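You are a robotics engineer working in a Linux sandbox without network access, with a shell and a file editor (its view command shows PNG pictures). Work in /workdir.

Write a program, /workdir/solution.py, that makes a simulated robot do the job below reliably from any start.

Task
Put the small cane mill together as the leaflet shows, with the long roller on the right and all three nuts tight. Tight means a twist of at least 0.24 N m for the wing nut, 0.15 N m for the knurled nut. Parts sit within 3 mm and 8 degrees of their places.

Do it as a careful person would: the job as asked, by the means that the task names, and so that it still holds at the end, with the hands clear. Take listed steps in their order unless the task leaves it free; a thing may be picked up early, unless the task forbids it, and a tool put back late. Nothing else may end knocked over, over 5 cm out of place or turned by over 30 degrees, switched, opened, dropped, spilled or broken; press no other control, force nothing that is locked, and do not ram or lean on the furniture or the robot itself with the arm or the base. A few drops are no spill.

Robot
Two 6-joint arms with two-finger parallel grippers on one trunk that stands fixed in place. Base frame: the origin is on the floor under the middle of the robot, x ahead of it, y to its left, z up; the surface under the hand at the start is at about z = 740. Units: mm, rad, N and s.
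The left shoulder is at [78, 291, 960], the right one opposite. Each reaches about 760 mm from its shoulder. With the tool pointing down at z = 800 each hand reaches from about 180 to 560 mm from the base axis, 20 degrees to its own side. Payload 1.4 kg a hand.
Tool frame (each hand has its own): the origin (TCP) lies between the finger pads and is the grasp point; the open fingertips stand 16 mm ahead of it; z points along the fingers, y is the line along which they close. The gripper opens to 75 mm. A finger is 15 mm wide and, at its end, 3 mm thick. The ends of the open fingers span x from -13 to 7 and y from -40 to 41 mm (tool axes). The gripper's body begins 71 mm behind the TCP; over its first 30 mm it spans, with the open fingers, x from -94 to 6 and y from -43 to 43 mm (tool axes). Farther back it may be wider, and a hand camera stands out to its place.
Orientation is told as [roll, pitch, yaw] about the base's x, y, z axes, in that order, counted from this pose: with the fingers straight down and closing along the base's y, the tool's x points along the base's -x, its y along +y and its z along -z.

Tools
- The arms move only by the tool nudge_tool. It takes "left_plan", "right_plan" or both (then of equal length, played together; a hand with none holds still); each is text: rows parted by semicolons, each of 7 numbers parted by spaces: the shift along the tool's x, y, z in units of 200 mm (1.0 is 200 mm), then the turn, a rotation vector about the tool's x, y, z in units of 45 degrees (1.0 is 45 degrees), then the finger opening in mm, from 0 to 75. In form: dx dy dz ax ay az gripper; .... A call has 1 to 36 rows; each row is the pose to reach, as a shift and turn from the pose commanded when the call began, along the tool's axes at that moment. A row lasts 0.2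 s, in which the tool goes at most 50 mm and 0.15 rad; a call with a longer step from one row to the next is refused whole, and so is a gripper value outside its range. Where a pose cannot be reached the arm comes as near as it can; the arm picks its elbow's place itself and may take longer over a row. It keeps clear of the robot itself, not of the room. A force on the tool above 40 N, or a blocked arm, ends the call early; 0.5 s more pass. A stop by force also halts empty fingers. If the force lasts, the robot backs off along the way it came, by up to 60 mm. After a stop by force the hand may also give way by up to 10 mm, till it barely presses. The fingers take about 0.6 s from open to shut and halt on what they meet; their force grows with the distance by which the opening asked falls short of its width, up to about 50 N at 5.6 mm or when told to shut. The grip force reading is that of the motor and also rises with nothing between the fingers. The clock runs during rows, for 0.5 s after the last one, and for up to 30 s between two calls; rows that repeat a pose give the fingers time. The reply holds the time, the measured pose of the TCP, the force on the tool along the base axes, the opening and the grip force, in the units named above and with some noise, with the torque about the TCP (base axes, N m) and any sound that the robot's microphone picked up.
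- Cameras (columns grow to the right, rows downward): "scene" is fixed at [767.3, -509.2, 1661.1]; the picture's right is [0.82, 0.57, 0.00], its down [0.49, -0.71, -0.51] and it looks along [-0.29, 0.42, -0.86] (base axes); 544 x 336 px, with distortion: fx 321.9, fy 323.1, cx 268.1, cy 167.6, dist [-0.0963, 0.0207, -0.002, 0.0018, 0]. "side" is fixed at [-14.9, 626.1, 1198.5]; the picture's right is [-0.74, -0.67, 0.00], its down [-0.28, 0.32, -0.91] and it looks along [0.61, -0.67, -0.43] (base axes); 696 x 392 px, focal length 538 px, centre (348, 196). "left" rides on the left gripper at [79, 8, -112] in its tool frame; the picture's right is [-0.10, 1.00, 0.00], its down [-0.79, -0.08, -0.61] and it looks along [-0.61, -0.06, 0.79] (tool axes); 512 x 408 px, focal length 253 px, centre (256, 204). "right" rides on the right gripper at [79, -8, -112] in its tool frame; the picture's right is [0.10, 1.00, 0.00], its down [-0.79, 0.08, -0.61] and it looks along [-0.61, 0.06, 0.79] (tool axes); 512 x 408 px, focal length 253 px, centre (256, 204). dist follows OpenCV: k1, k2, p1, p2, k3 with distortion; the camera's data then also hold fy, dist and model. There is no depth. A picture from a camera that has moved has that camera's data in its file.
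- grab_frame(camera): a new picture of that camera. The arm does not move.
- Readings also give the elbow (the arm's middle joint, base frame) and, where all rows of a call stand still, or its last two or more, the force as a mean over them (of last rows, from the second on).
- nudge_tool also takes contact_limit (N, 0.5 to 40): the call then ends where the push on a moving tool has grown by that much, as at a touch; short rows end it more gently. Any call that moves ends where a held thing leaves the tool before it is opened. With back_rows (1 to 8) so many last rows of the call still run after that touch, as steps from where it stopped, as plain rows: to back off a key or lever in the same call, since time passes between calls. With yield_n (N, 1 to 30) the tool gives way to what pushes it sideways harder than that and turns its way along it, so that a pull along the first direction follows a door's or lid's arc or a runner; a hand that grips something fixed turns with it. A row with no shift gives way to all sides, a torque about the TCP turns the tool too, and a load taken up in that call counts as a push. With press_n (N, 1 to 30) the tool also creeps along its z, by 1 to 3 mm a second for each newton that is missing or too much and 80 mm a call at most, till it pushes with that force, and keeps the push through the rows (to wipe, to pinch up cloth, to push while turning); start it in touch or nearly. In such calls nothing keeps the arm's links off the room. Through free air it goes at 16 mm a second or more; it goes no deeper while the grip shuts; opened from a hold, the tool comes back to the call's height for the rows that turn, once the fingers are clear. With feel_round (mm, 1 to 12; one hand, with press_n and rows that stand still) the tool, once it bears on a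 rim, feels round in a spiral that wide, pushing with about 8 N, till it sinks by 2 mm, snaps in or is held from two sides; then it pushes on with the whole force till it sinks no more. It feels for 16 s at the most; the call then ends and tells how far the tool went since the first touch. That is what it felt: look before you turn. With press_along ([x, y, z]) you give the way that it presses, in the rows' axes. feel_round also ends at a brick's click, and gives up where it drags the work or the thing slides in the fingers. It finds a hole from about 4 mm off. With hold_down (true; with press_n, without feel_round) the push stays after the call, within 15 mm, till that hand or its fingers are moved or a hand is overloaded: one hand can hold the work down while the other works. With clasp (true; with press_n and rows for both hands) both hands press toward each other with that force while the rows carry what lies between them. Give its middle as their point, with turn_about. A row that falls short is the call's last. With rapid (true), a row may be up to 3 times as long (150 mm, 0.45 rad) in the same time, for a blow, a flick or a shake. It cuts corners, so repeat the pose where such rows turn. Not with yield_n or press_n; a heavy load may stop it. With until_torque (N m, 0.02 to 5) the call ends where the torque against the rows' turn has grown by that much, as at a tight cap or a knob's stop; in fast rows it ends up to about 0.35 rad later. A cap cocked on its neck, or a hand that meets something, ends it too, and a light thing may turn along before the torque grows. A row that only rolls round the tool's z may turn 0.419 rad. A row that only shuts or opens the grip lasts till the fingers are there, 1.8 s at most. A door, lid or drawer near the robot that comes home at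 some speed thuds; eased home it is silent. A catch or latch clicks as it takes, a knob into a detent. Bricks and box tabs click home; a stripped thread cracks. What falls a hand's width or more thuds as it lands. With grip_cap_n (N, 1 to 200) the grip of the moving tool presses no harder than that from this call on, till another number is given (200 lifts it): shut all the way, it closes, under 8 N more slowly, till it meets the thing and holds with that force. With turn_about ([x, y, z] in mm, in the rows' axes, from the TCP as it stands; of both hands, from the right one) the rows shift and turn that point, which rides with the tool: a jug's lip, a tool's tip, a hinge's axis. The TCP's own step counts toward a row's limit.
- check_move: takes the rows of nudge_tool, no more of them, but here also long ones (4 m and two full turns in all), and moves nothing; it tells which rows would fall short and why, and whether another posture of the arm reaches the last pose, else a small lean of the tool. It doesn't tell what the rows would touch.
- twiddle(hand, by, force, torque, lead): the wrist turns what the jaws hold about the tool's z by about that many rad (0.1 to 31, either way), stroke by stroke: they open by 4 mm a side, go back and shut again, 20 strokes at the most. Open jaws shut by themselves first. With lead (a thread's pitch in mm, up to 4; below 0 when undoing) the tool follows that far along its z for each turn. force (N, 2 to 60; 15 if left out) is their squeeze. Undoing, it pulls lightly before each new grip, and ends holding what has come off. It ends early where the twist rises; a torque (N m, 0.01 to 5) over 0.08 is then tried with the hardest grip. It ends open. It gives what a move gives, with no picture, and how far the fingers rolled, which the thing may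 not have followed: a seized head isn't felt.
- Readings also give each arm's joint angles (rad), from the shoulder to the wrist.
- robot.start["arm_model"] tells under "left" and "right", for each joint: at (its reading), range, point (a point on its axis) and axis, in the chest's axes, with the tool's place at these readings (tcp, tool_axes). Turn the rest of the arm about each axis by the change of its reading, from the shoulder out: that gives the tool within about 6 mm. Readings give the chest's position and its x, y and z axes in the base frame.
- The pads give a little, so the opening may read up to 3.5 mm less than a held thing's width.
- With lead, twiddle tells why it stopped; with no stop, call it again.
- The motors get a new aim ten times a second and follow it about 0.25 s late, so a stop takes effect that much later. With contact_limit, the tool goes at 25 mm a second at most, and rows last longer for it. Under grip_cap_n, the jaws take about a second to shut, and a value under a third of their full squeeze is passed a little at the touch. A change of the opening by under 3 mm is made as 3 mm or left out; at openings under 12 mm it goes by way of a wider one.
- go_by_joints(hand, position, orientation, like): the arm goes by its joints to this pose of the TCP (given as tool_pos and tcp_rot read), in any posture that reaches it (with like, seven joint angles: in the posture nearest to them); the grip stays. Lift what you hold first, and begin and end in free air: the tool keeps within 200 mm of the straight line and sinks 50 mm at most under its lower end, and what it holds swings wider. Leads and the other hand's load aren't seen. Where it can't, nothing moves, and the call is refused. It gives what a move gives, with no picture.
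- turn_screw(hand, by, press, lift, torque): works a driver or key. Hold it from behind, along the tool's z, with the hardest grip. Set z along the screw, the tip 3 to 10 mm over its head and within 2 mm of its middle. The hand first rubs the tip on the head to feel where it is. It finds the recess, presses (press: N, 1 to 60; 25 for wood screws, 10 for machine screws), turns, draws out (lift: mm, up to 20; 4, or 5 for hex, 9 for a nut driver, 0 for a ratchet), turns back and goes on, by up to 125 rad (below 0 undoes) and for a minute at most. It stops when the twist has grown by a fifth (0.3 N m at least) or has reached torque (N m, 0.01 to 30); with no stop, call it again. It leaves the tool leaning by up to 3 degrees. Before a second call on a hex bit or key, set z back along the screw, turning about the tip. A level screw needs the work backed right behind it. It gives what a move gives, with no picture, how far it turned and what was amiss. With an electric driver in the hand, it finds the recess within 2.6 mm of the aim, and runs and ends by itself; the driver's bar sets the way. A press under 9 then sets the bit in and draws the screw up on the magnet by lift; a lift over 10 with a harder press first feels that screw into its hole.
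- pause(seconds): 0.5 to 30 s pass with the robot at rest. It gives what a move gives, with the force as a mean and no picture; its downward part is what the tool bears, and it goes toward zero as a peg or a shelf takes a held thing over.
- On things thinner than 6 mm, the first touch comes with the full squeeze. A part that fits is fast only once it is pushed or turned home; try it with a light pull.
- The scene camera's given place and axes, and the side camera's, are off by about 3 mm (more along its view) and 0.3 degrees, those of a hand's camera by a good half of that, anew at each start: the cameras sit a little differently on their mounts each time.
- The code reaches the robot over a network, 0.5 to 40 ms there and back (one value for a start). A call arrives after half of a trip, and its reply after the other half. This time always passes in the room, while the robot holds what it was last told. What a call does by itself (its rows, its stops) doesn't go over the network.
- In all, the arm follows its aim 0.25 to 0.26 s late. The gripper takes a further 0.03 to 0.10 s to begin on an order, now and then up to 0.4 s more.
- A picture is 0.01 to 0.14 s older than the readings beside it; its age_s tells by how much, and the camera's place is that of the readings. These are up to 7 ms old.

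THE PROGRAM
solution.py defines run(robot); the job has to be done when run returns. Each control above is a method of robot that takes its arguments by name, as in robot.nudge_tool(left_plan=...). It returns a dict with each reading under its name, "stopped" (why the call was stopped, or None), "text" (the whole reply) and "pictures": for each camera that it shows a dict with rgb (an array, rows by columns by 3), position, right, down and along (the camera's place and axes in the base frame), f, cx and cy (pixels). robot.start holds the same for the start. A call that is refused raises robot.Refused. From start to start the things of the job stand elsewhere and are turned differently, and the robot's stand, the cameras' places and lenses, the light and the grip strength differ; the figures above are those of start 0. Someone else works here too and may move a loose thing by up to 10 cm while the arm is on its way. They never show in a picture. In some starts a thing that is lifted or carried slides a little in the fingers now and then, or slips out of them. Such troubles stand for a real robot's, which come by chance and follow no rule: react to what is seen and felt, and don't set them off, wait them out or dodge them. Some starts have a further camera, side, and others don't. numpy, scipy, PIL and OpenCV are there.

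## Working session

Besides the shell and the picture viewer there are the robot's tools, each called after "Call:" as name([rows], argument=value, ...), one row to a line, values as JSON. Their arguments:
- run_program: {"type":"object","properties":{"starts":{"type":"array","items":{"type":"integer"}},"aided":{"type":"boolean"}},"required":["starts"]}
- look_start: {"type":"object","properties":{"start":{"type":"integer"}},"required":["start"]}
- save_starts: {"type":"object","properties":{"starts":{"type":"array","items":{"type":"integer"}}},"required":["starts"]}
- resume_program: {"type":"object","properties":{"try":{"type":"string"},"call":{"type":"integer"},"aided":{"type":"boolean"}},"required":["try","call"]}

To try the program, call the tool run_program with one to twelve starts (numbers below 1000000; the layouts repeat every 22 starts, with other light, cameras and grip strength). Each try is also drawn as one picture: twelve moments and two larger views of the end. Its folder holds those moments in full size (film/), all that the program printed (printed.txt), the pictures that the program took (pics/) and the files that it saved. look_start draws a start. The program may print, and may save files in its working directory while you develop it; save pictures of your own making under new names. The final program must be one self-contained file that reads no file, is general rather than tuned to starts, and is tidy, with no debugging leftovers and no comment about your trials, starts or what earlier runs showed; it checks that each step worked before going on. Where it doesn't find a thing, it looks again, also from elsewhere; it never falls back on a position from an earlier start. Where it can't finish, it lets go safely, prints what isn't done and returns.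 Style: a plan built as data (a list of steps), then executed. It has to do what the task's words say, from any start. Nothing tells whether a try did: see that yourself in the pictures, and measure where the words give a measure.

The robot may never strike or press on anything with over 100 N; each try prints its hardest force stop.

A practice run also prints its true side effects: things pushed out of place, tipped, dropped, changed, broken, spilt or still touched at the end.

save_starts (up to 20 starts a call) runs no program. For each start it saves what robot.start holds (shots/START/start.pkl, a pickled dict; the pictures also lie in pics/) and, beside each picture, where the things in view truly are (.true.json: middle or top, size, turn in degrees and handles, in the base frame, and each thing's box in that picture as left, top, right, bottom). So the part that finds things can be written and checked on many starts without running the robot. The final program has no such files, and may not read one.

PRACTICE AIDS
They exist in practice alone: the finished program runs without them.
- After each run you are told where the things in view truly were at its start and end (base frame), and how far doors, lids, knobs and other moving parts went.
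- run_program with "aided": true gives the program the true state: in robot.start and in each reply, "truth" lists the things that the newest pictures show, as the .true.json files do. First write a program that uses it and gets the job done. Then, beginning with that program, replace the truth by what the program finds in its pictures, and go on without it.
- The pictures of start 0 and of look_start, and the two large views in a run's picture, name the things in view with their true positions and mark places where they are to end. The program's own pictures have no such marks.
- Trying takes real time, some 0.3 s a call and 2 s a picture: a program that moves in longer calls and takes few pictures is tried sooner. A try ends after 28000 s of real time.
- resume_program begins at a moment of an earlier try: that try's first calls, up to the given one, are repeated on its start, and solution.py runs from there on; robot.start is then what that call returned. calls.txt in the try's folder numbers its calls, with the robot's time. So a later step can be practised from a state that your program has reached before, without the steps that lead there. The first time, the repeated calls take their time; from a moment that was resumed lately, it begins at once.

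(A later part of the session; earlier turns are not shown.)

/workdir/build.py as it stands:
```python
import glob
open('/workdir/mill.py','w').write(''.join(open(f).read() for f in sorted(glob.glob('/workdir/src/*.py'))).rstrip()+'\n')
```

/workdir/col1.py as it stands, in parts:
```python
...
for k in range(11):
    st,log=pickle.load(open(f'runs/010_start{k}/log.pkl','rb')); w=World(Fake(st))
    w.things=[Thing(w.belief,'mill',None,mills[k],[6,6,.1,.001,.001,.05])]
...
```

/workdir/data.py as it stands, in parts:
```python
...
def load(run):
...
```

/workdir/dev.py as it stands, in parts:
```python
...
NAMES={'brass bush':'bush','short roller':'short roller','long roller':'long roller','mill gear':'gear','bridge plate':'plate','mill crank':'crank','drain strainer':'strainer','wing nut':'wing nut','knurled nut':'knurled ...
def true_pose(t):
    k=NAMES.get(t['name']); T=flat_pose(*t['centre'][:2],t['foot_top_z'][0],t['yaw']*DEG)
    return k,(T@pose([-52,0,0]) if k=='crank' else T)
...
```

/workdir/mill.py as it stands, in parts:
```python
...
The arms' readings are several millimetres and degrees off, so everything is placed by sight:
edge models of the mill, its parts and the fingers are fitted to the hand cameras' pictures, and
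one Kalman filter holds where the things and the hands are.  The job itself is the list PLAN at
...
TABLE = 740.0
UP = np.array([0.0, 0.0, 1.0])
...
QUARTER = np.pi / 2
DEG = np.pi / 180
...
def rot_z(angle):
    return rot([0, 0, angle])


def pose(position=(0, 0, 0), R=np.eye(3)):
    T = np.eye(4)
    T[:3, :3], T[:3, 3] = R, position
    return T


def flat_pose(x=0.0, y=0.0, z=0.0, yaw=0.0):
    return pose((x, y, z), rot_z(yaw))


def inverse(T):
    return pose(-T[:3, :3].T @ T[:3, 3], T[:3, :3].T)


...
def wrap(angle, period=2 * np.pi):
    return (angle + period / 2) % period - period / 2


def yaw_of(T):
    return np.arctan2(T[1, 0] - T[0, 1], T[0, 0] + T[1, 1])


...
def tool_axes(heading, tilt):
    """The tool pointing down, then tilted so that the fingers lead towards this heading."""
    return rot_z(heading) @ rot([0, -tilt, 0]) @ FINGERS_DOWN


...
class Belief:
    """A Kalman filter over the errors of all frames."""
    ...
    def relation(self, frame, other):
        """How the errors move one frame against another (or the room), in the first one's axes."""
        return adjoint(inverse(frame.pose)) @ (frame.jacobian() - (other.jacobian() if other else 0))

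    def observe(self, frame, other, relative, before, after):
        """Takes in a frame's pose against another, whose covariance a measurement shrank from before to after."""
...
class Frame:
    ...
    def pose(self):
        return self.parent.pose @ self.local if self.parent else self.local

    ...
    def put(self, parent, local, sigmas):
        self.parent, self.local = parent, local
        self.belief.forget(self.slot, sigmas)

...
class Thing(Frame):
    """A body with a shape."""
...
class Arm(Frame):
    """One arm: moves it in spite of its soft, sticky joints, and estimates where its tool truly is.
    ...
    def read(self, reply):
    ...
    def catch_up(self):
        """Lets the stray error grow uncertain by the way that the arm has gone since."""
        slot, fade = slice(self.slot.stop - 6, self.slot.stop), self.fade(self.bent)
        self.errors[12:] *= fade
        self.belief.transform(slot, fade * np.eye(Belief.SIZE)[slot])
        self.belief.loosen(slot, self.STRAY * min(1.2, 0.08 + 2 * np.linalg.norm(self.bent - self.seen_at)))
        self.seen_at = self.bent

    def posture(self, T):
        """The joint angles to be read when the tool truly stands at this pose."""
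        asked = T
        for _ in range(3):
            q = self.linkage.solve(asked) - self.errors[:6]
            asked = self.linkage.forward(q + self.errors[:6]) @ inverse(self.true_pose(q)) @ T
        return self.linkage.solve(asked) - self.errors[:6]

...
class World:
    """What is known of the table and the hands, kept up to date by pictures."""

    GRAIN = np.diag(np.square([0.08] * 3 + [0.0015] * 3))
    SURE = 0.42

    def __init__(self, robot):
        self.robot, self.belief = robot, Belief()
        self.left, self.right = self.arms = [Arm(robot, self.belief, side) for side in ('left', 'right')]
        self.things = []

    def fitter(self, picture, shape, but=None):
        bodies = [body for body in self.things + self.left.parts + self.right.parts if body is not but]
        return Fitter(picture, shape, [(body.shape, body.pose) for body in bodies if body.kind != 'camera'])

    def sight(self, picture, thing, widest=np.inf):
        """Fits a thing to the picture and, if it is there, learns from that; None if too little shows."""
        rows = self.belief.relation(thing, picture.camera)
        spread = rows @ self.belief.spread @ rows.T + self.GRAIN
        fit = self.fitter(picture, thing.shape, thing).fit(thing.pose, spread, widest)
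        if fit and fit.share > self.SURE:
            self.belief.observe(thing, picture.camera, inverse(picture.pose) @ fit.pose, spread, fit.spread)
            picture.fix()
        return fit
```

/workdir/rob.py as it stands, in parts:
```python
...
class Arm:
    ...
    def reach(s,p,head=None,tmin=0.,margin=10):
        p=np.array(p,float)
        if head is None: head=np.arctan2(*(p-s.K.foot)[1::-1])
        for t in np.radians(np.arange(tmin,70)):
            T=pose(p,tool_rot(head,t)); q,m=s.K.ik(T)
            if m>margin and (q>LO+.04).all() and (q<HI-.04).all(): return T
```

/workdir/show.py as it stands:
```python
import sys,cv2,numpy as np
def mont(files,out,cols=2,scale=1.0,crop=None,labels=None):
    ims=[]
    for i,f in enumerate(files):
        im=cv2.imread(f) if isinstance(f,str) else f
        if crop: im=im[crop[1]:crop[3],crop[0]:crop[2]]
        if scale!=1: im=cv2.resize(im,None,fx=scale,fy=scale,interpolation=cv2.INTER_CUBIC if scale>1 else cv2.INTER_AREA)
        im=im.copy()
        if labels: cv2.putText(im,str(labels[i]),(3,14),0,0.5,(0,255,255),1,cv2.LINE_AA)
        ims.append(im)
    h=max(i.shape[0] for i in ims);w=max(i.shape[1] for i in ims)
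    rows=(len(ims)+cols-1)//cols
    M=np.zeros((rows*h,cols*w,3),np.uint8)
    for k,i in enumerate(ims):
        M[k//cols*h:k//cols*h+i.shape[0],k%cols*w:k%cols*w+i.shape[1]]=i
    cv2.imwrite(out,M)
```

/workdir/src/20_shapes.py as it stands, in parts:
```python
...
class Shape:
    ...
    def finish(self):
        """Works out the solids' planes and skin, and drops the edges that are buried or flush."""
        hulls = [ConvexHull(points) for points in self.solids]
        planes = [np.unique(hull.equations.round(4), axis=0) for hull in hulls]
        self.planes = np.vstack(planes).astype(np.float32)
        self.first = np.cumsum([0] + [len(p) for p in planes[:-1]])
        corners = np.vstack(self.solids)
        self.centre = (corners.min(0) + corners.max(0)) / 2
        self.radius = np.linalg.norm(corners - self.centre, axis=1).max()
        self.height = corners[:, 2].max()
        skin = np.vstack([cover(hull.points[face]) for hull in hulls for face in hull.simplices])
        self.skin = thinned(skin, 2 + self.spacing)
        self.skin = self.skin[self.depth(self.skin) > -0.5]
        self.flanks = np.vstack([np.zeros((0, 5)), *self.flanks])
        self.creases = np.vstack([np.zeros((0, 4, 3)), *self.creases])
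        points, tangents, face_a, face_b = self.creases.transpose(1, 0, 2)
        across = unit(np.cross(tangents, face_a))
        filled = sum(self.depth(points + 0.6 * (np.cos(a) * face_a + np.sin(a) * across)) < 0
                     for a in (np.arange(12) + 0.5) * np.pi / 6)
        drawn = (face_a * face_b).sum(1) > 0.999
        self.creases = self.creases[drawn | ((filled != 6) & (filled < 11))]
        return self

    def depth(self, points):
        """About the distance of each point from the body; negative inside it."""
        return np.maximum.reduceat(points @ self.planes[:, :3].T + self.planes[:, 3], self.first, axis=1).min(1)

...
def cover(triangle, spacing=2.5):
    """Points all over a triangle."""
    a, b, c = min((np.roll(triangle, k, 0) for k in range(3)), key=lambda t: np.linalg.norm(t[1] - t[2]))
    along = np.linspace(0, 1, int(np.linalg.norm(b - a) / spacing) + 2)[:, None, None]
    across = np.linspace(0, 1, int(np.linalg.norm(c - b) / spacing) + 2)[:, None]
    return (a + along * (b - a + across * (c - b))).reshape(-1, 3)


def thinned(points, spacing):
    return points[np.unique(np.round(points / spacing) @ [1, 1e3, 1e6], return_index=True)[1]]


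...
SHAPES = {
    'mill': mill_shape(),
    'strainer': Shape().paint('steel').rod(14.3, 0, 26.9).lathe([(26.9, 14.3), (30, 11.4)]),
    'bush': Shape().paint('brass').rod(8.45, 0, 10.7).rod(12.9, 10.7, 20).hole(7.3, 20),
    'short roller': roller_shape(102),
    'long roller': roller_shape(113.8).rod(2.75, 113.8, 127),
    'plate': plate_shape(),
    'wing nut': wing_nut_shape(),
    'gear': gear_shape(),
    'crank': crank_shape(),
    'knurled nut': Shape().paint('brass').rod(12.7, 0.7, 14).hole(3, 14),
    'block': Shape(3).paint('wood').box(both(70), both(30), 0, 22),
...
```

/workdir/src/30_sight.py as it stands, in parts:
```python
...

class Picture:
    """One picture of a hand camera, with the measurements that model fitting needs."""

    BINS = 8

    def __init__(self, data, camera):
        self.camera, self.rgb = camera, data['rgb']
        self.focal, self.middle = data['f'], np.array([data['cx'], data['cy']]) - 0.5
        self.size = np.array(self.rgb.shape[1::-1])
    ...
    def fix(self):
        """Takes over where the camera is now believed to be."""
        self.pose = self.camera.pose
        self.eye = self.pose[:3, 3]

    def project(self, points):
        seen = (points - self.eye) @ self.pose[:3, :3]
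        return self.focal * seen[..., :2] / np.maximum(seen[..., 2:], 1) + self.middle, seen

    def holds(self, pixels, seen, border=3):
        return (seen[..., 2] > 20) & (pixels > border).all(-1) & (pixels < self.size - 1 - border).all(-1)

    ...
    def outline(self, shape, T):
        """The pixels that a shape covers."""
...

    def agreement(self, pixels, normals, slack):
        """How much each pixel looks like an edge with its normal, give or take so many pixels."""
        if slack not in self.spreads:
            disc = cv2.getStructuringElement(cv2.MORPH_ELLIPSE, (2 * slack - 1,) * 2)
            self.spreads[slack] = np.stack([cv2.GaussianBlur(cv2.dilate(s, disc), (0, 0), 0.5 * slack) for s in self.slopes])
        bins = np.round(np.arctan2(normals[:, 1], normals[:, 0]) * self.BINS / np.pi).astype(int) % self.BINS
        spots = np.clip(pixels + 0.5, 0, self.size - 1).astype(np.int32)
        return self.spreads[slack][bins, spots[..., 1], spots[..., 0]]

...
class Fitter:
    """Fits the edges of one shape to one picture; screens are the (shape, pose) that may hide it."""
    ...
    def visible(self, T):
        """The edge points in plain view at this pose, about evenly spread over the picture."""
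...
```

View /workdir/v/a.png

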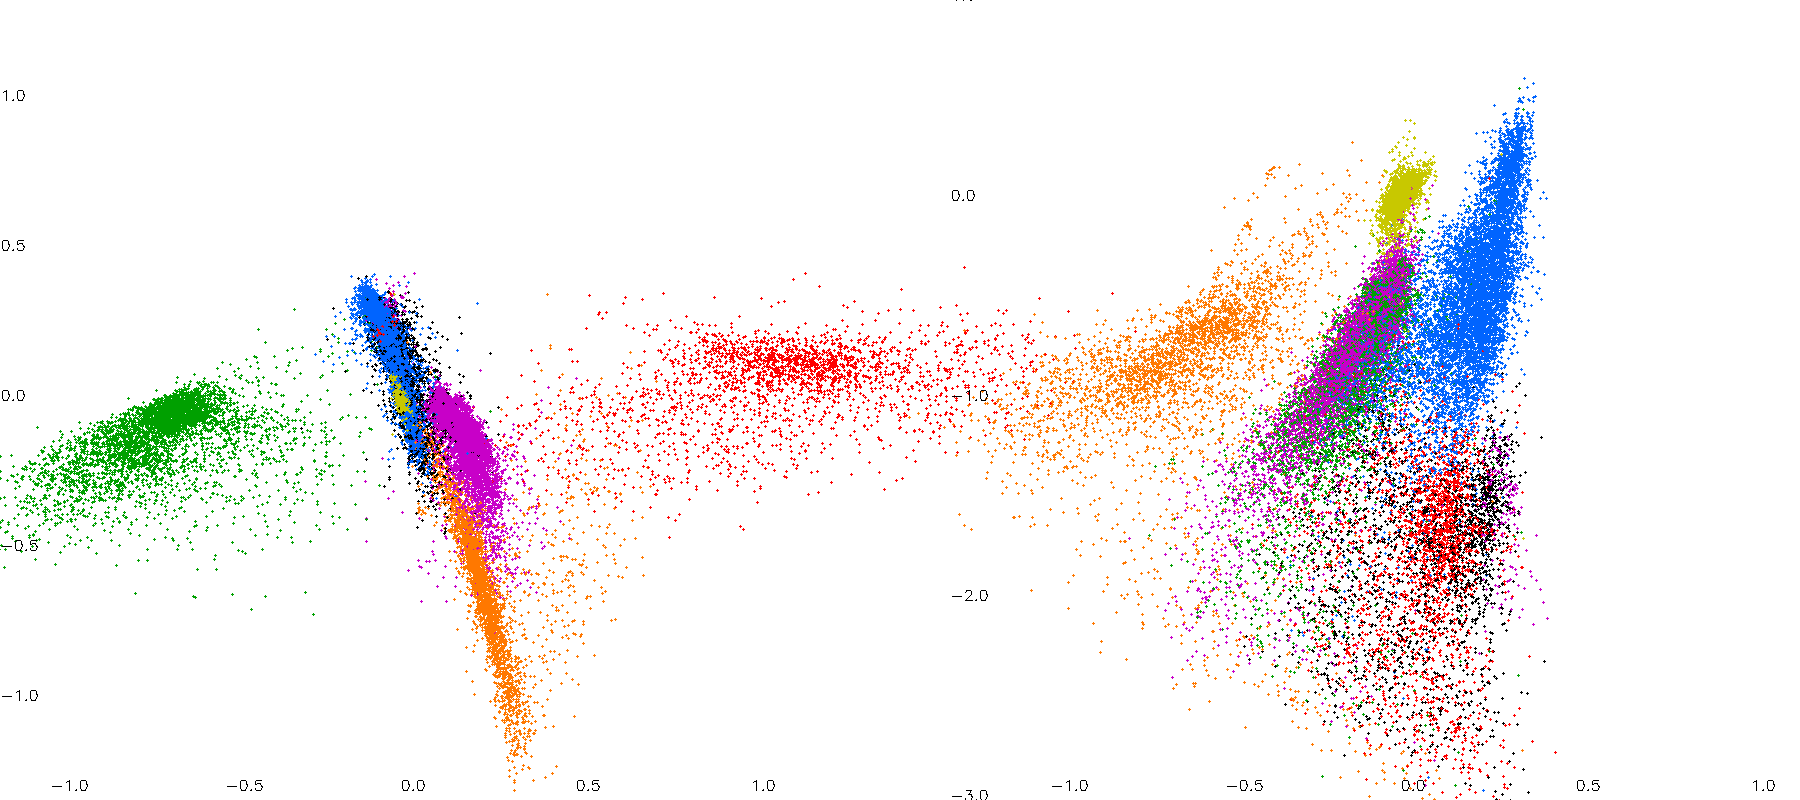

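```bash
cd /workdir && python3 - <<'E'
p='src/30_sight.py'; s=open(p).read()
s=s.replace('''    def agreement(self''','''    def colours(self, hidden):
        """Maps of how much each pixel speaks for each colour, judged against the table's own."""
        logs = np.log(cv2.GaussianBlur(self.rgb.astype(np.float32), (0, 0), 0.7) + 6)
        tints = logs[..., [0, 2, 1]] - logs[..., 1:2] * np.float32([1, 1, 0])
        spots, seen = self.project(bench(20))
        column, row = spots[self.holds(spots, seen)].astype(int).T
        red, blue, light = np.moveaxis(tints - np.median(tints[row, column][~hidden[row, column]], 0), 2, 0)
        grey = (red > -0.2) & (red < 0.08 - 0.2 * blue) & (blue > -0.3)
        brass = (blue < -0.25) & (red > 0.05) & (red < 0.1 - 0.33 * blue)
        classes = {'green': red < -0.25, 'red': (red > 0.45) & (blue > -0.4), 'brass': brass,
                   'wood': (red > 0.08) & (red < 0.4) & ~brass, 'black': (abs(red) < 0.2) & (light < -1.05),
                   'steel': grey & (light > -1.7) & (light < np.where(blue > 0.12, 0.05, -0.4))}
        bare = (np.hypot(red, blue) < 0.1) & (light > -0.4)
        return {name: np.where(match, 1, np.where(bare | (light > -1.2), -1, -0.2)).astype(np.float32) * ~hidden
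                for name, match in classes.items()}

    def agreement(self''')
s=s.replace('''class Picture:''','''def bench(spacing):
    """A grid of points on the part of the table that the arms can reach."""
    points = np.stack(np.meshgrid(np.arange(260, 760, spacing), np.arange(-620, 620, spacing), TABLE), -1).reshape(-1, 3)
    return points[np.hypot(points[:, 0] - 60, abs(points[:, 1]) - 300) < 740]


class Picture:''')
open(p,'w').write(s)
E
cat > src/60_world.py <<'E'
# ------------------------------------------------------------------------------------- world

# How each kind of thing stands: its heights over the table, and the turn after which it looks the same.
Stance = namedtuple('Stance', 'heights period')
STANCES = {
    'mill': Stance([0], 4 * QUARTER), 'plate': Stance([12, 0], 2 * QUARTER), 'crank': Stance([0], 4 * QUARTER),
    'gear': Stance([0], QUARTER), 'long roller': Stance([8], QUARTER), 'short roller': Stance([8], QUARTER),
    'block': Stance([0], 2 * QUARTER), 'rest': Stance([0], 2 * QUARTER), 'bush': Stance([0], 0),
    'knurled nut': Stance([0], 0), 'strainer': Stance([0], 0), 'wing nut': Stance([0], 2 * QUARTER),
}
LOOKALIKES = [{'bush', 'knurled nut'}, {'long roller', 'short roller'}, {'strainer', 'wing nut'}]
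Find = namedtuple('Find', 'merit kind pose')


def standing(position=3.0, yaw=0.1):
    """The uncertainty of something that stands on the table."""
    return np.array([position, position, 0.25, 0.003, 0.003, yaw])


def yaws(kind, step):
    period = STANCES[kind].period
    return np.linspace(0, period, max(1, round(period / step)), endpoint=False)


class World:
    """What is known of the table and the hands, kept up to date by pictures."""

    GRAIN = np.diag(np.square([0.08] * 3 + [0.0015] * 3))
    SURE = 0.42

    def __init__(self, robot):
        self.robot, self.belief = robot, Belief()
        self.left, self.right = self.arms = [Arm(robot, self.belief, side) for side in ('left', 'right')]
        self.things, self.lost = [], []

    def all(self, kind):
        return [thing for thing in self.things if thing.kind == kind]

    def fitter(self, picture, shape, but=None):
        bodies = picture.hands + [(thing.shape, thing.pose) for thing in self.things if thing is not but]
        return Fitter(picture, shape, [body for body in bodies if body[0] is not shape or but in self.things + [None]])

    def shoot(self, arm):
        """A new picture from this arm's camera."""
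        arm.catch_up()
        picture = Picture(self.robot.grab_frame(camera=arm.side)['pictures'][arm.side], arm.camera)
        picture.hands = []
        if not arm.held:
            for finger in arm.fingers:
                self.sight(picture, finger)
        self.refresh(picture)
        return picture

    def refresh(self, picture):
        picture.fix()
        picture.hands = [(part.shape, part.pose) for arm in self.arms for part in arm.parts
                         if part.kind != 'camera' or arm.camera is not picture.camera]

    def sight(self, picture, thing, widest=np.inf):
        """Fits a thing to the picture and, if it is there, learns from that; None if too little shows."""
        rows = self.belief.relation(thing, picture.camera)
        spread = rows @ self.belief.spread @ rows.T + self.GRAIN
        fit = self.fitter(picture, thing.shape, thing).fit(thing.pose, spread, widest)
        if fit and fit.share > self.SURE:
            self.belief.observe(thing, picture.camera, inverse(picture.pose) @ fit.pose, spread, fit.spread)
            self.refresh(picture) if picture.hands else picture.fix()
        return fit

    # finding things

    def votes(self, kind, pictures):
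        """The poses at which this kind's colours best show in the pictures."""
        shape, maps = SHAPES[kind], []
        for picture in pictures:
            hidden = sum(picture.outline(*body) for body in self.fitter(picture, None).screens)
            maps.append(picture.colours(cv2.dilate(hidden, np.ones((3, 3))) > 0))
        probes = shape.probes()

        def vote(spots, yaw, probes):
            total, weight = 0, 0
            for picture, colours in zip(pictures, maps):
                for colour, points in probes.items():
                    pixels, seen = picture.project(spots[:, None] + points @ rot_z(-yaw))
                    inside = picture.holds(pixels, seen)
                    column, row = np.moveaxis((pixels * inside[..., None] + 0.5).astype(int), 2, 0)
                    evidence = colours[colour][row, column] * inside
                    total, weight = total + evidence.sum(1), weight + abs(evidence).sum(1)
            return total / (weight + 0.5 * sum(map(len, probes.values())))

        found = []
        for height in STANCES[kind].heights:
            spots = bench(max(3, shape.radius / 25)) + height * UP
            core = next(iter(probes))
            spots = spots[vote(spots, 0, {core: shape.heart(core)}) > -0.3]
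            turns = yaws(kind, 6 / shape.girth)
            scores = np.array([vote(spots, yaw, probes) for yaw in turns])
            best, turn = scores.max(0), turns[scores.argmax(0)]
            while len(spots) and best.max() > 0.05 and len(found) < 6 * len(STANCES[kind].heights):
                k = best.argmax()
                found.append((best[k], flat_pose(*spots[k], turn[k])))
                best[np.linalg.norm(spots - spots[k], axis=1) < 0.8 * shape.girth] = -1
        return found

    def judge(self, kind, guess, pictures):
        """Fits a thing of this kind near the guess; returns how well its edges match, and its pose."""
        shape = SHAPES[kind]
        fitters = [self.fitter(picture, shape) for picture in pictures]
        fitters.sort(key=lambda fitter: -len(fitter.visible(guess)[0]) / np.linalg.norm(fitter.picture.eye - guess[:3, 3]))
        turns = yaws(kind, 15 * DEG) if shape.girth < 40 else [0]
        spread = np.diag(np.square(standing(3.5, 0.12 if shape.girth < 40 else 0.05)))
        fits = [fitters[0].fit(guess @ flat_pose(yaw=turn), spread) for turn in turns]
        fits = [max(fits, key=lambda fit: fit.share if fit else 0)]
        if not fits[0]:
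            return 0, guess
        fits += filter(None, (fitter.fit(fits[0].pose, np.diag(np.square(standing(2, 0.05)))) for fitter in fitters[1:3]))
        return np.average([fit.share for fit in fits], weights=[fit.count for fit in fits]), fits[0].pose

    def search(self, wanted, pictures):
        """Looks for the wanted kinds in the pictures, the big ones first; returns those not found."""
        wanted = list(wanted)
        for kind in STANCES:
            rivals = next((group for group in LOOKALIKES if kind in group), {kind})
            if kind not in wanted:
                continue
            finds = [Find(share + 0.2 * vote, rival, T) for rival in sorted(rivals) for vote, guess in self.votes(rival, pictures)
                     for share, T in [self.judge(rival, guess, pictures)] if share > self.SURE + 0.05]
            taken = []
            for find in sorted(finds, key=lambda find: -find.merit):
                if all(np.linalg.norm(find.pose[:2, 3] - T[:2, 3]) > 1.6 * SHAPES[find.kind].girth for T in taken):
                    taken.append(find.pose)
                    if find.kind in wanted:
                        wanted.remove(find.kind)
                        self.admit(find.kind, find.pose)
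        return wanted

    def admit(self, kind, T):
        thing = next((thing for thing in self.lost if thing.kind == kind), None)
        if thing:
            self.lost.remove(thing)
        thing = thing or Thing(self.belief, kind)
        thing.put(None, flat_pose(*T[:3, 3], yaw_of(T)), standing())
        self.things.append(thing)


E
python3 - <<'E'
p='/workdir/src/20_shapes.py'; s=open(p).read()
s=s.replace("        self.height = corners[:, 2].max()\n","        self.girth = np.linalg.norm(corners[:, :2], axis=1).max()\n")
s=s.replace('''    def depth(self, points):''','''    def probes(self):
        """Points spread through the body, by colour."""
        probes = {}
        for solid, colour in zip(self.solids, self.colours):
            hull = ConvexHull(solid.mean(0) + 0.75 * (solid - solid.mean(0)))
            probes.setdefault(colour, []).extend(np.vstack([cover(hull.points[face]) for face in hull.simplices]))
        return {colour: thinned(np.array(points), 2 + np.sqrt(len(self.skin)) / 4) for colour, points in probes.items()}

    def heart(self, colour):
        """A few points of this colour about the body's axis."""
        solid = max((solid for solid, own in zip(self.solids, self.colours) if own == colour and abs(solid[:, :2].mean(0)).max() < 1),
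                    key=lambda solid: ConvexHull(solid).volume, default=None)
        if solid is None:
            return np.array([(60 * np.cos(a), 60 * np.sin(a), 8) for a in range(6)])
        return np.array([(x, y, solid[:, 2].mean()) for x, y in ((0, 0), (6, 0), (-6, 0), (0, 6), (0, -6))])

    def depth(self, points):''')
open(p,'w').write(s)
E
python3 build.py
cat > det1.py <<'E'
from dev import *
class Rep(Fake):
    def grab_frame(s,camera): return dict(pictures={camera:s.pic})
def shot(w,e,park):
    for a in w.arms: a.q=a.aim=park[a.side]
    a=getattr(w,e['side']); a.q,a.aim,a.opening=e['q'],e['aim'],e['opening']
    for f,s in zip(a.fingers,(-.5,.5)): f.local=pose((0,s*a.opening,0))
    w.robot.pic=e['pic']; return w.shoot(a)
ALL=['plate','crank','gear','gear','long roller','short roller','block','rest','bush','bush','knurled nut','strainer','wing nut','wing nut']
for k in [int(a) for a in sys.argv[1:]] or range(11):
    st,log=pickle.load(open(f'runs/010_start{k}/log.pkl','rb')); w=World(Rep(st)); park={a.side:a.posture(pose((300,-400*a.linkage.sign,1020),tool_axes(0,0))) for a in w.arms}
    t0=time.time(); pics=[]
    for i in (6,7,5,1,2,0):
        p=shot(w,log[i],park); pics.append(p)
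        if not w.things:
            if w.search(['mill'],[p]): print('no mill',i); pics.pop(); continue
            w.things[0].put(None,w.things[0].local,standing(25,.15)); f=w.sight(p,w.things[0],5)
        else: f=w.sight(p,w.things[0])
        if not f or f.share<.5: print('mill?',i,f and f.share)
    t1=time.time(); miss=w.search(ALL,pics); out=[]
    tr={tuple(t['centre']):true_pose(t) for e in log for t in e['truth'] if t['name'] in NAMES}
    for t in w.things[1:]:
        d,T=min(((np.linalg.norm(T[:3,3]-t.position),T) for n,T in tr.values() if n==t.kind),key=lambda x:x[0])
        per=STANCES[t.kind].period
        out.append('%s %.0f'%(t.kind[:5],d)+('/%.0f'%(wrap(yaw_of(T)-yaw_of(t.pose),per)/DEG) if per else ''))
    print(k,'%.1fs %.1fs'%(t1-t0,time.time()-t1),w.things[0].position,miss,' '.join(out))
E
python3 det1.py
```

```text
Still running in the background as job /tmp/bash_jobs.1000/3019c2725bbd (pid 2770).
```

```bash
cat /tmp/bash_jobs.1000/3019c2725bbd/stdout /tmp/bash_jobs.1000/3019c2725bbd/stderr; kill -- -$(cat /tmp/bash_jobs.1000/3019c2725bbd/pid); cd /workdir; timeout 200 python3 -u -m cProfile -s cumtime det1.py 0 | head -40
```

```text
no mill 6
no mill 7
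no mill 5
0 56.5s 112.5s [535.04 -52.78 740.03] ['knurled nut'] plate 25/3 crank 14/3 gear 5/1 gear 17/2 long  4/5 short 5/-1 block 4/1 rest 318/-62 bush 3 bush 1 strai 4 wing  307/-72 wing  7/2
         3972001 function calls (3957346 primitive calls) in 169.599 seconds

   Ordered by: cumulative time

   ncalls  tottime  percall  cumtime  percall filename:lineno(function)
    380/1    0.002    0.000  169.601  169.601 {built-in method builtins.exec}
        1    0.001    0.001  169.601  169.601 det1.py:1(<module>)
        5    0.003    0.001  168.593   33.719 mill.py:965(search)
       19    0.261    0.014  163.784    8.620 mill.py:918(votes)
      888   37.986    0.043  162.477    0.183 mill.py:926(vote)
     4320   13.224    0.003   67.250    0.016 mill.py:466(holds)
    71356   56.354    0.001   56.354    0.001 {method 'reduce' of 'numpy.ufunc' objects}
     8640    0.027    0.000   54.027    0.006 {method 'all' of 'numpy.ndarray' objects}
     8764    0.012    0.000   54.000    0.006 _methods.py:66(_all)
    10696   52.292    0.005   52.292    0.005 mill.py:462(project)
       95    0.005    0.000    4.804    0.051 mill.py:951(judge)
      464    0.458    0.001    4.680    0.010 mill.py:562(fit)
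    57850    2.510    0.000    2.510    0.000 {method 'astype' of 'numpy.ndarray' objects}
     1778    0.202    0.000    2.333    0.001 mill.py:539(visible)
     9821    0.017    0.000    2.143    0.000 {method 'sum' of 'numpy.ndarray' objects}
     9821    0.008    0.000    2.125    0.000 _methods.py:49(_sum)
     1071    0.597    0.001    1.271    0.001 mill.py:500(agreement)
    27337    0.459    0.000    1.041    0.000 mill.py:274(hides)
       56    0.002    0.000    0.937    0.017 __init__.py:1(<module>)
      219    0.001    0.000    0.667    0.003 mill.py:962(<genexpr>)
    37531    0.018    0.000    0.618    0.000 fromnumeric.py:51(_wrapfunc)
    472/1    0.002    0.000    0.595    0.595 <frozen importlib._bootstrap>:1349(_find_and_load)
    471/1    0.001    0.000    0.595    0.595 <frozen importlib._bootstrap>:1304(_find_and_load_unlocked)
    451/1    0.001    0.000    0.595    0.595 <frozen importlib._bootstrap>:911(_load_unlocked)
    366/1    0.001    0.000    0.595    0.595 <frozen importlib._bootstrap_external>:1017(exec_module)
   1111/3    0.001    0.000    0.595    0.198 <frozen importlib._bootstrap>:480(_call_with_frames_removed)
        1    0.000    0.000    0.595    0.595 dev.py:1(<module>)
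        1    0.000    0.000    0.581    0.581 mill.py:1(<module>)
     4647    0.007    0.000    0.576    0.000 fromnumeric.py:2241(clip)
     4627    0.003    0.000    0.565    0.000 {method 'clip' of 'numpy.ndarray' objects}
     4647    0.562    0.000    0.562    0.000 _methods.py:98(_clip)
```

```bash
cd /workdir && python3 - <<'E'
p='/workdir/src/20_shapes.py'; s=open(p).read()
a=s.index("    def heart(self"); b=s.index("    def depth(self, points)")
s=s[:a]+s[b:]
open(p,'w').write(s)
p='/workdir/src/30_sight.py'; s=open(p).read()
s=s.replace('''    def agreement(self''','''    def sample(self, chart, spots, offsets):
        """The chart's values at each spot plus each offset; zero outside the picture."""
        lens = np.array([[self.focal, 0, self.middle[0]], [0, self.focal, self.middle[1]], [0, 0, 1]]) @ self.pose[:3, :3].T
        x, y, z = np.float32(lens @ (spots - self.eye).T)[:, None] + np.float32(lens @ offsets.T)[:, :, None]
        z = np.maximum(z, 1)
        return cv2.remap(chart, x / z, y / z, cv2.INTER_NEAREST)

    def agreement(self''')
open(p,'w').write(s)
p='/workdir/src/60_world.py'; s=open(p).read()
a=s.index("    def votes(self"); b=s.index("    def judge(self")
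s=s[:a]+'''    def votes(self, kind, pictures):
        """The poses at which this kind's colours best show in the pictures, each with its score."""
        shape, charts = SHAPES[kind], []
        for picture in pictures:
            hidden = sum(picture.outline(*body) for body in self.fitter(picture, None).screens)
            charts.append(picture.colours(cv2.dilate(hidden, np.ones((3, 3))) > 0))
        probes = shape.probes()
        colour, points = next(iter(probes.items()))
        heart = {colour: points[np.argsort(np.linalg.norm(points - points[:, 2].mean() * UP, axis=1))[:6]]}

        def vote(spots, yaw, probes):
            evidence = np.vstack([picture.sample(chart[colour], spots, points @ rot_z(-yaw))
                                  for picture, chart in zip(pictures, charts) for colour, points in probes.items()])
            return evidence.sum(0) / (abs(evidence).sum(0) + 0.5 * len(evidence) / len(pictures))

        found = []
        for height in STANCES[kind].heights:
            spots = bench(max(3, shape.radius / 25)) + height * UP
            spots = np.vstack([part[vote(part, 0, heart) > 0] for part in np.array_split(spots, 4)])[:20000]
            if not len(spots):
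                continue
            turns = yaws(kind, 8 / shape.girth)
            scores = np.array([vote(spots, yaw, probes) for yaw in turns])
            best, turn = scores.max(0), turns[scores.argmax(0)]
            for _ in range(5):
                k = best.argmax()
                if best[k] > 0.05:
                    found.append((best[k], flat_pose(*spots[k], turn[k])))
                best[np.linalg.norm(spots - spots[k], axis=1) < 0.8 * shape.girth] = -1
        return found

    def find_mill(self, picture):
        """Looks for the mill's base, which then tells every later picture where its camera is."""
        mill = self.lost[0] if self.lost else Thing(self.belief, 'mill')
        for _, guess in self.votes('mill', [picture])[:2]:
            mill.put(None, guess, standing(25, 0.15))
            fit = self.sight(picture, mill, 8)
            if fit and fit.share > self.SURE:
                self.things, self.lost = [mill], []
                return True
        self.lost = [mill]
        return False

'''+s[b:]
s=s.replace("[body for body in bodies if body[0] is not shape or but in self.things + [None]]","bodies")
s=s.replace("""        picture.hands = []
        if not arm.held:""","""        picture.hands = []
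        if not arm.held:""")
open(p,'w').write(s)
p='det1.py'; s=open(p).read()
s=s.replace("if w.search(['mill'],[p]):","if not w.find_mill(p):").replace("            w.things[0].put(None,w.things[0].local,standing(25,.15)); f=w.sight(p,w.things[0],5)\n        else: f","        f").replace("'rest',","")
open(p,'w').write(s)
E
python3 build.py; timeout 500 python3 -u det1.py
```

```text
0 0.7s 5.1s [530.29 -51.93 740.  ] [] plate 12/1 crank 8/1 gear 8/1 gear 8/1 short 2/1 long  2/5 block 2/1 knurl 9 bush 2 bush 2 wing  6/1 strai 0 wing  11/1
1 0.6s 4.8s [541.21 -58.17 740.  ] ['wing nut'] plate 18/0 crank 13/-0 gear 14/-0 gear 14/0 long  15/2 short 12/3 block 11/0 bush 11 knurl 12 bush 10 strai 11 wing  9/2
2 0.6s 3.5s [526.61 -49.63 740.  ] [] plate 16/0 crank 7/0 gear 7/0 gear 6/-0 long  6/4 short 8/-2 block 8/-0 bush 9 bush 8 knurl 8 wing  12/2 wing  10/2 strai 8
3 0.6s 3.9s [529.29 -47.33 740.  ] [] plate 7/0 crank 6/0 gear 6/1 gear 6/-0 long  7/5 short 5/-6 block 7/1 bush 6 bush 6 knurl 5 strai 6 wing  8/1 wing  95/65
4 0.6s 3.9s [543.5 -51.1 740. ] ['long roller'] plate 9/1 crank 6/1 gear 6/2 gear 11/2 short 10/-6 block 14/1 bush 9 bush 10 knurl 4 wing  4/2 strai 10 wing  5/2
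5 0.6s 3.8s [527.46 -47.95 739.99] [] plate 8/-0 crank 5/0 gear 4/1 gear 16/2 long  5/2 short 8/-2 block 10/-1 bush 9 knurl 12 bush 9 wing  8/3 wing  3/-0 strai 314
6 0.6s 5.1s [ 532.24 -147.58  740.  ] ['gear', 'long roller', 'strainer', 'wing nut', 'wing nut'] plate 6/-0 crank 4/-1 gear 5/-0 short 5/-2 block 6/-0 bush 2 bush 5 knurl 2
7 0.6s 4.8s [538.75 -53.83 740.  ] ['wing nut'] plate 4/-0 crank 4/2 gear 9/1 gear 10/1 long  8/-7 short 6/-5 block 5/-0 bush 4 bush 5 knurl 9 wing  4/2 strai 4
8 0.7s 3.9s [536.93 -52.56 740.  ] [] plate 2/-0 crank 8/-1 gear 8/-0 gear 10/-1 short 2/42 long  533/-34 block 1/-0 bush 7 bush 2 knurl 10 strai 1 wing  7/1 wing  7/-1
9 0.6s 4.1s [537.56 -51.56 740.  ] [] plate 3/-0 crank 4/-1 gear 5/0 gear 6/-0 short 3/-1 long  2/1 block 3/-0 bush 2 bush 3 knurl 2 wing  3/0 wing  3/-0 strai 3
10 0.6s 3.7s [528.89 -50.82 740.  ] ['long roller'] plate 10/-0 crank 6/-0 gear 7/-0 gear 6/0 short 76/-15 block 7/-1 bush 6 bush 8 knurl 9 strai 7 wing  7/0 wing  6/0
```

```bash
cd /workdir && cat > det2.py <<'E'
from dev import *
import sys
class Rep(Fake):
    def grab_frame(s,camera): return dict(pictures={camera:s.pic})
def shot(w,e,park):
    for a in w.arms: a.q=a.aim=park[a.side]
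    a=getattr(w,e['side']); a.q,a.aim,a.opening=e['q'],e['aim'],e['opening']
    for f,s in zip(a.fingers,(-.5,.5)): f.local=pose((0,s*a.opening,0))
    w.robot.pic=e['pic']; return w.shoot(a)
k=int(sys.argv[1])
st,log=pickle.load(open(f'runs/010_start{k}/log.pkl','rb')); w=World(Rep(st)); park={a.side:a.posture(pose((300,-400*a.linkage.sign,1020),tool_axes(0,0))) for a in w.arms}
pics=[]
for i in (6,7,5,1,2,0):
    p=shot(w,log[i],park); pics.append(p)
    w.find_mill(p) if not w.things else w.sight(p,w.things[0])
w.search(['plate','crank','gear','gear'],pics)
tr={tuple(t['centre']):true_pose(t) for e in log for t in e['truth'] if t['name'] in NAMES}
for group in (['long roller','short roller'],['block'],['bush','bush','knurled nut'],['strainer','wing nut','wing nut']):
    for kind in set(group):
        if kind not in sys.argv[2]: continue
        print(kind,[T[:2,3] for n,T in tr.values() if n==kind])
        for v,g in w.votes(kind,pics): sh,T=w.judge(kind,g,pics); print('   %.2f'%v,g[:2,3],'%.2f'%sh,T[:2,3])
    w.search(group,pics)
ims=[]
for p in pics:
    hidden=sum(p.outline(*b) for b in p.hands)>0
    c=p.colours(hidden)['steel']; im=(255*(p.rgb[:,:,::-1]/255.)**.6).astype(np.uint8); im[c>0]=im[c>0]*[1,.4,0]+[0,0,0]
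    for t in w.things: 
        cs,_=cv2.findContours(p.outline(t.shape,t.pose),cv2.RETR_EXTERNAL,cv2.CHAIN_APPROX_NONE); cv2.drawContours(im,cs,-1,(255,0,255))
    ims.append(np.ascontiguousarray(im[::-1,::-1]))
mont(ims,'v/a.png',3,1.2)
E
python3 det2.py 6 "gear long roller short roller strainer wing nut"
```

```text
long roller [array([630.,  70.])]
   0.87 [755. 553.] 0.20 [754.2  559.55]
   0.85 [737. 553.] 0.26 [719.78 559.44]
   0.85 [629. 148.] 0.68 [633.53 144.82]
   0.84 [746. 568.] 0.22 [738.76 567.6 ]
   0.84 [626.  76.] 0.77 [628.36  72.1 ]
short roller [array([635., 142.])]
   0.88 [629. 145.] 0.76 [633.34 144.9 ]
   0.87 [755. 553.] 0.20 [753.91 559.35]
   0.86 [737. 553.] 0.33 [719.69 559.27]
   0.85 [623.  76.] 0.77 [628.86  72.61]
   0.85 [746. 568.] 0.26 [745.89 574.02]
wing nut [array([ 393., -267.]), array([ 481., -361.])]
   0.88 [749. 565.] 0.39 [745.69 570.45]
   0.88 [734. 565.] 0.35 [720.34 574.98]
   0.86 [713. 565.] 0.46 [703.5  573.88]
   0.86 [743. 580.] 0.30 [737.18 592.71]
   0.86 [722. 577.] 0.41 [711.66 578.71]
strainer [array([561., 141.])]
   0.87 [749. 565.] 0.37 [734.24 576.23]
   0.87 [737. 565.] 0.32 [731.16 571.9 ]
   0.86 [719. 562.] 0.36 [716.51 566.41]
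   0.86 [746. 577.] 0.33 [734.34 576.62]
   0.86 [734. 577.] 0.34 [729.42 573.43]
```

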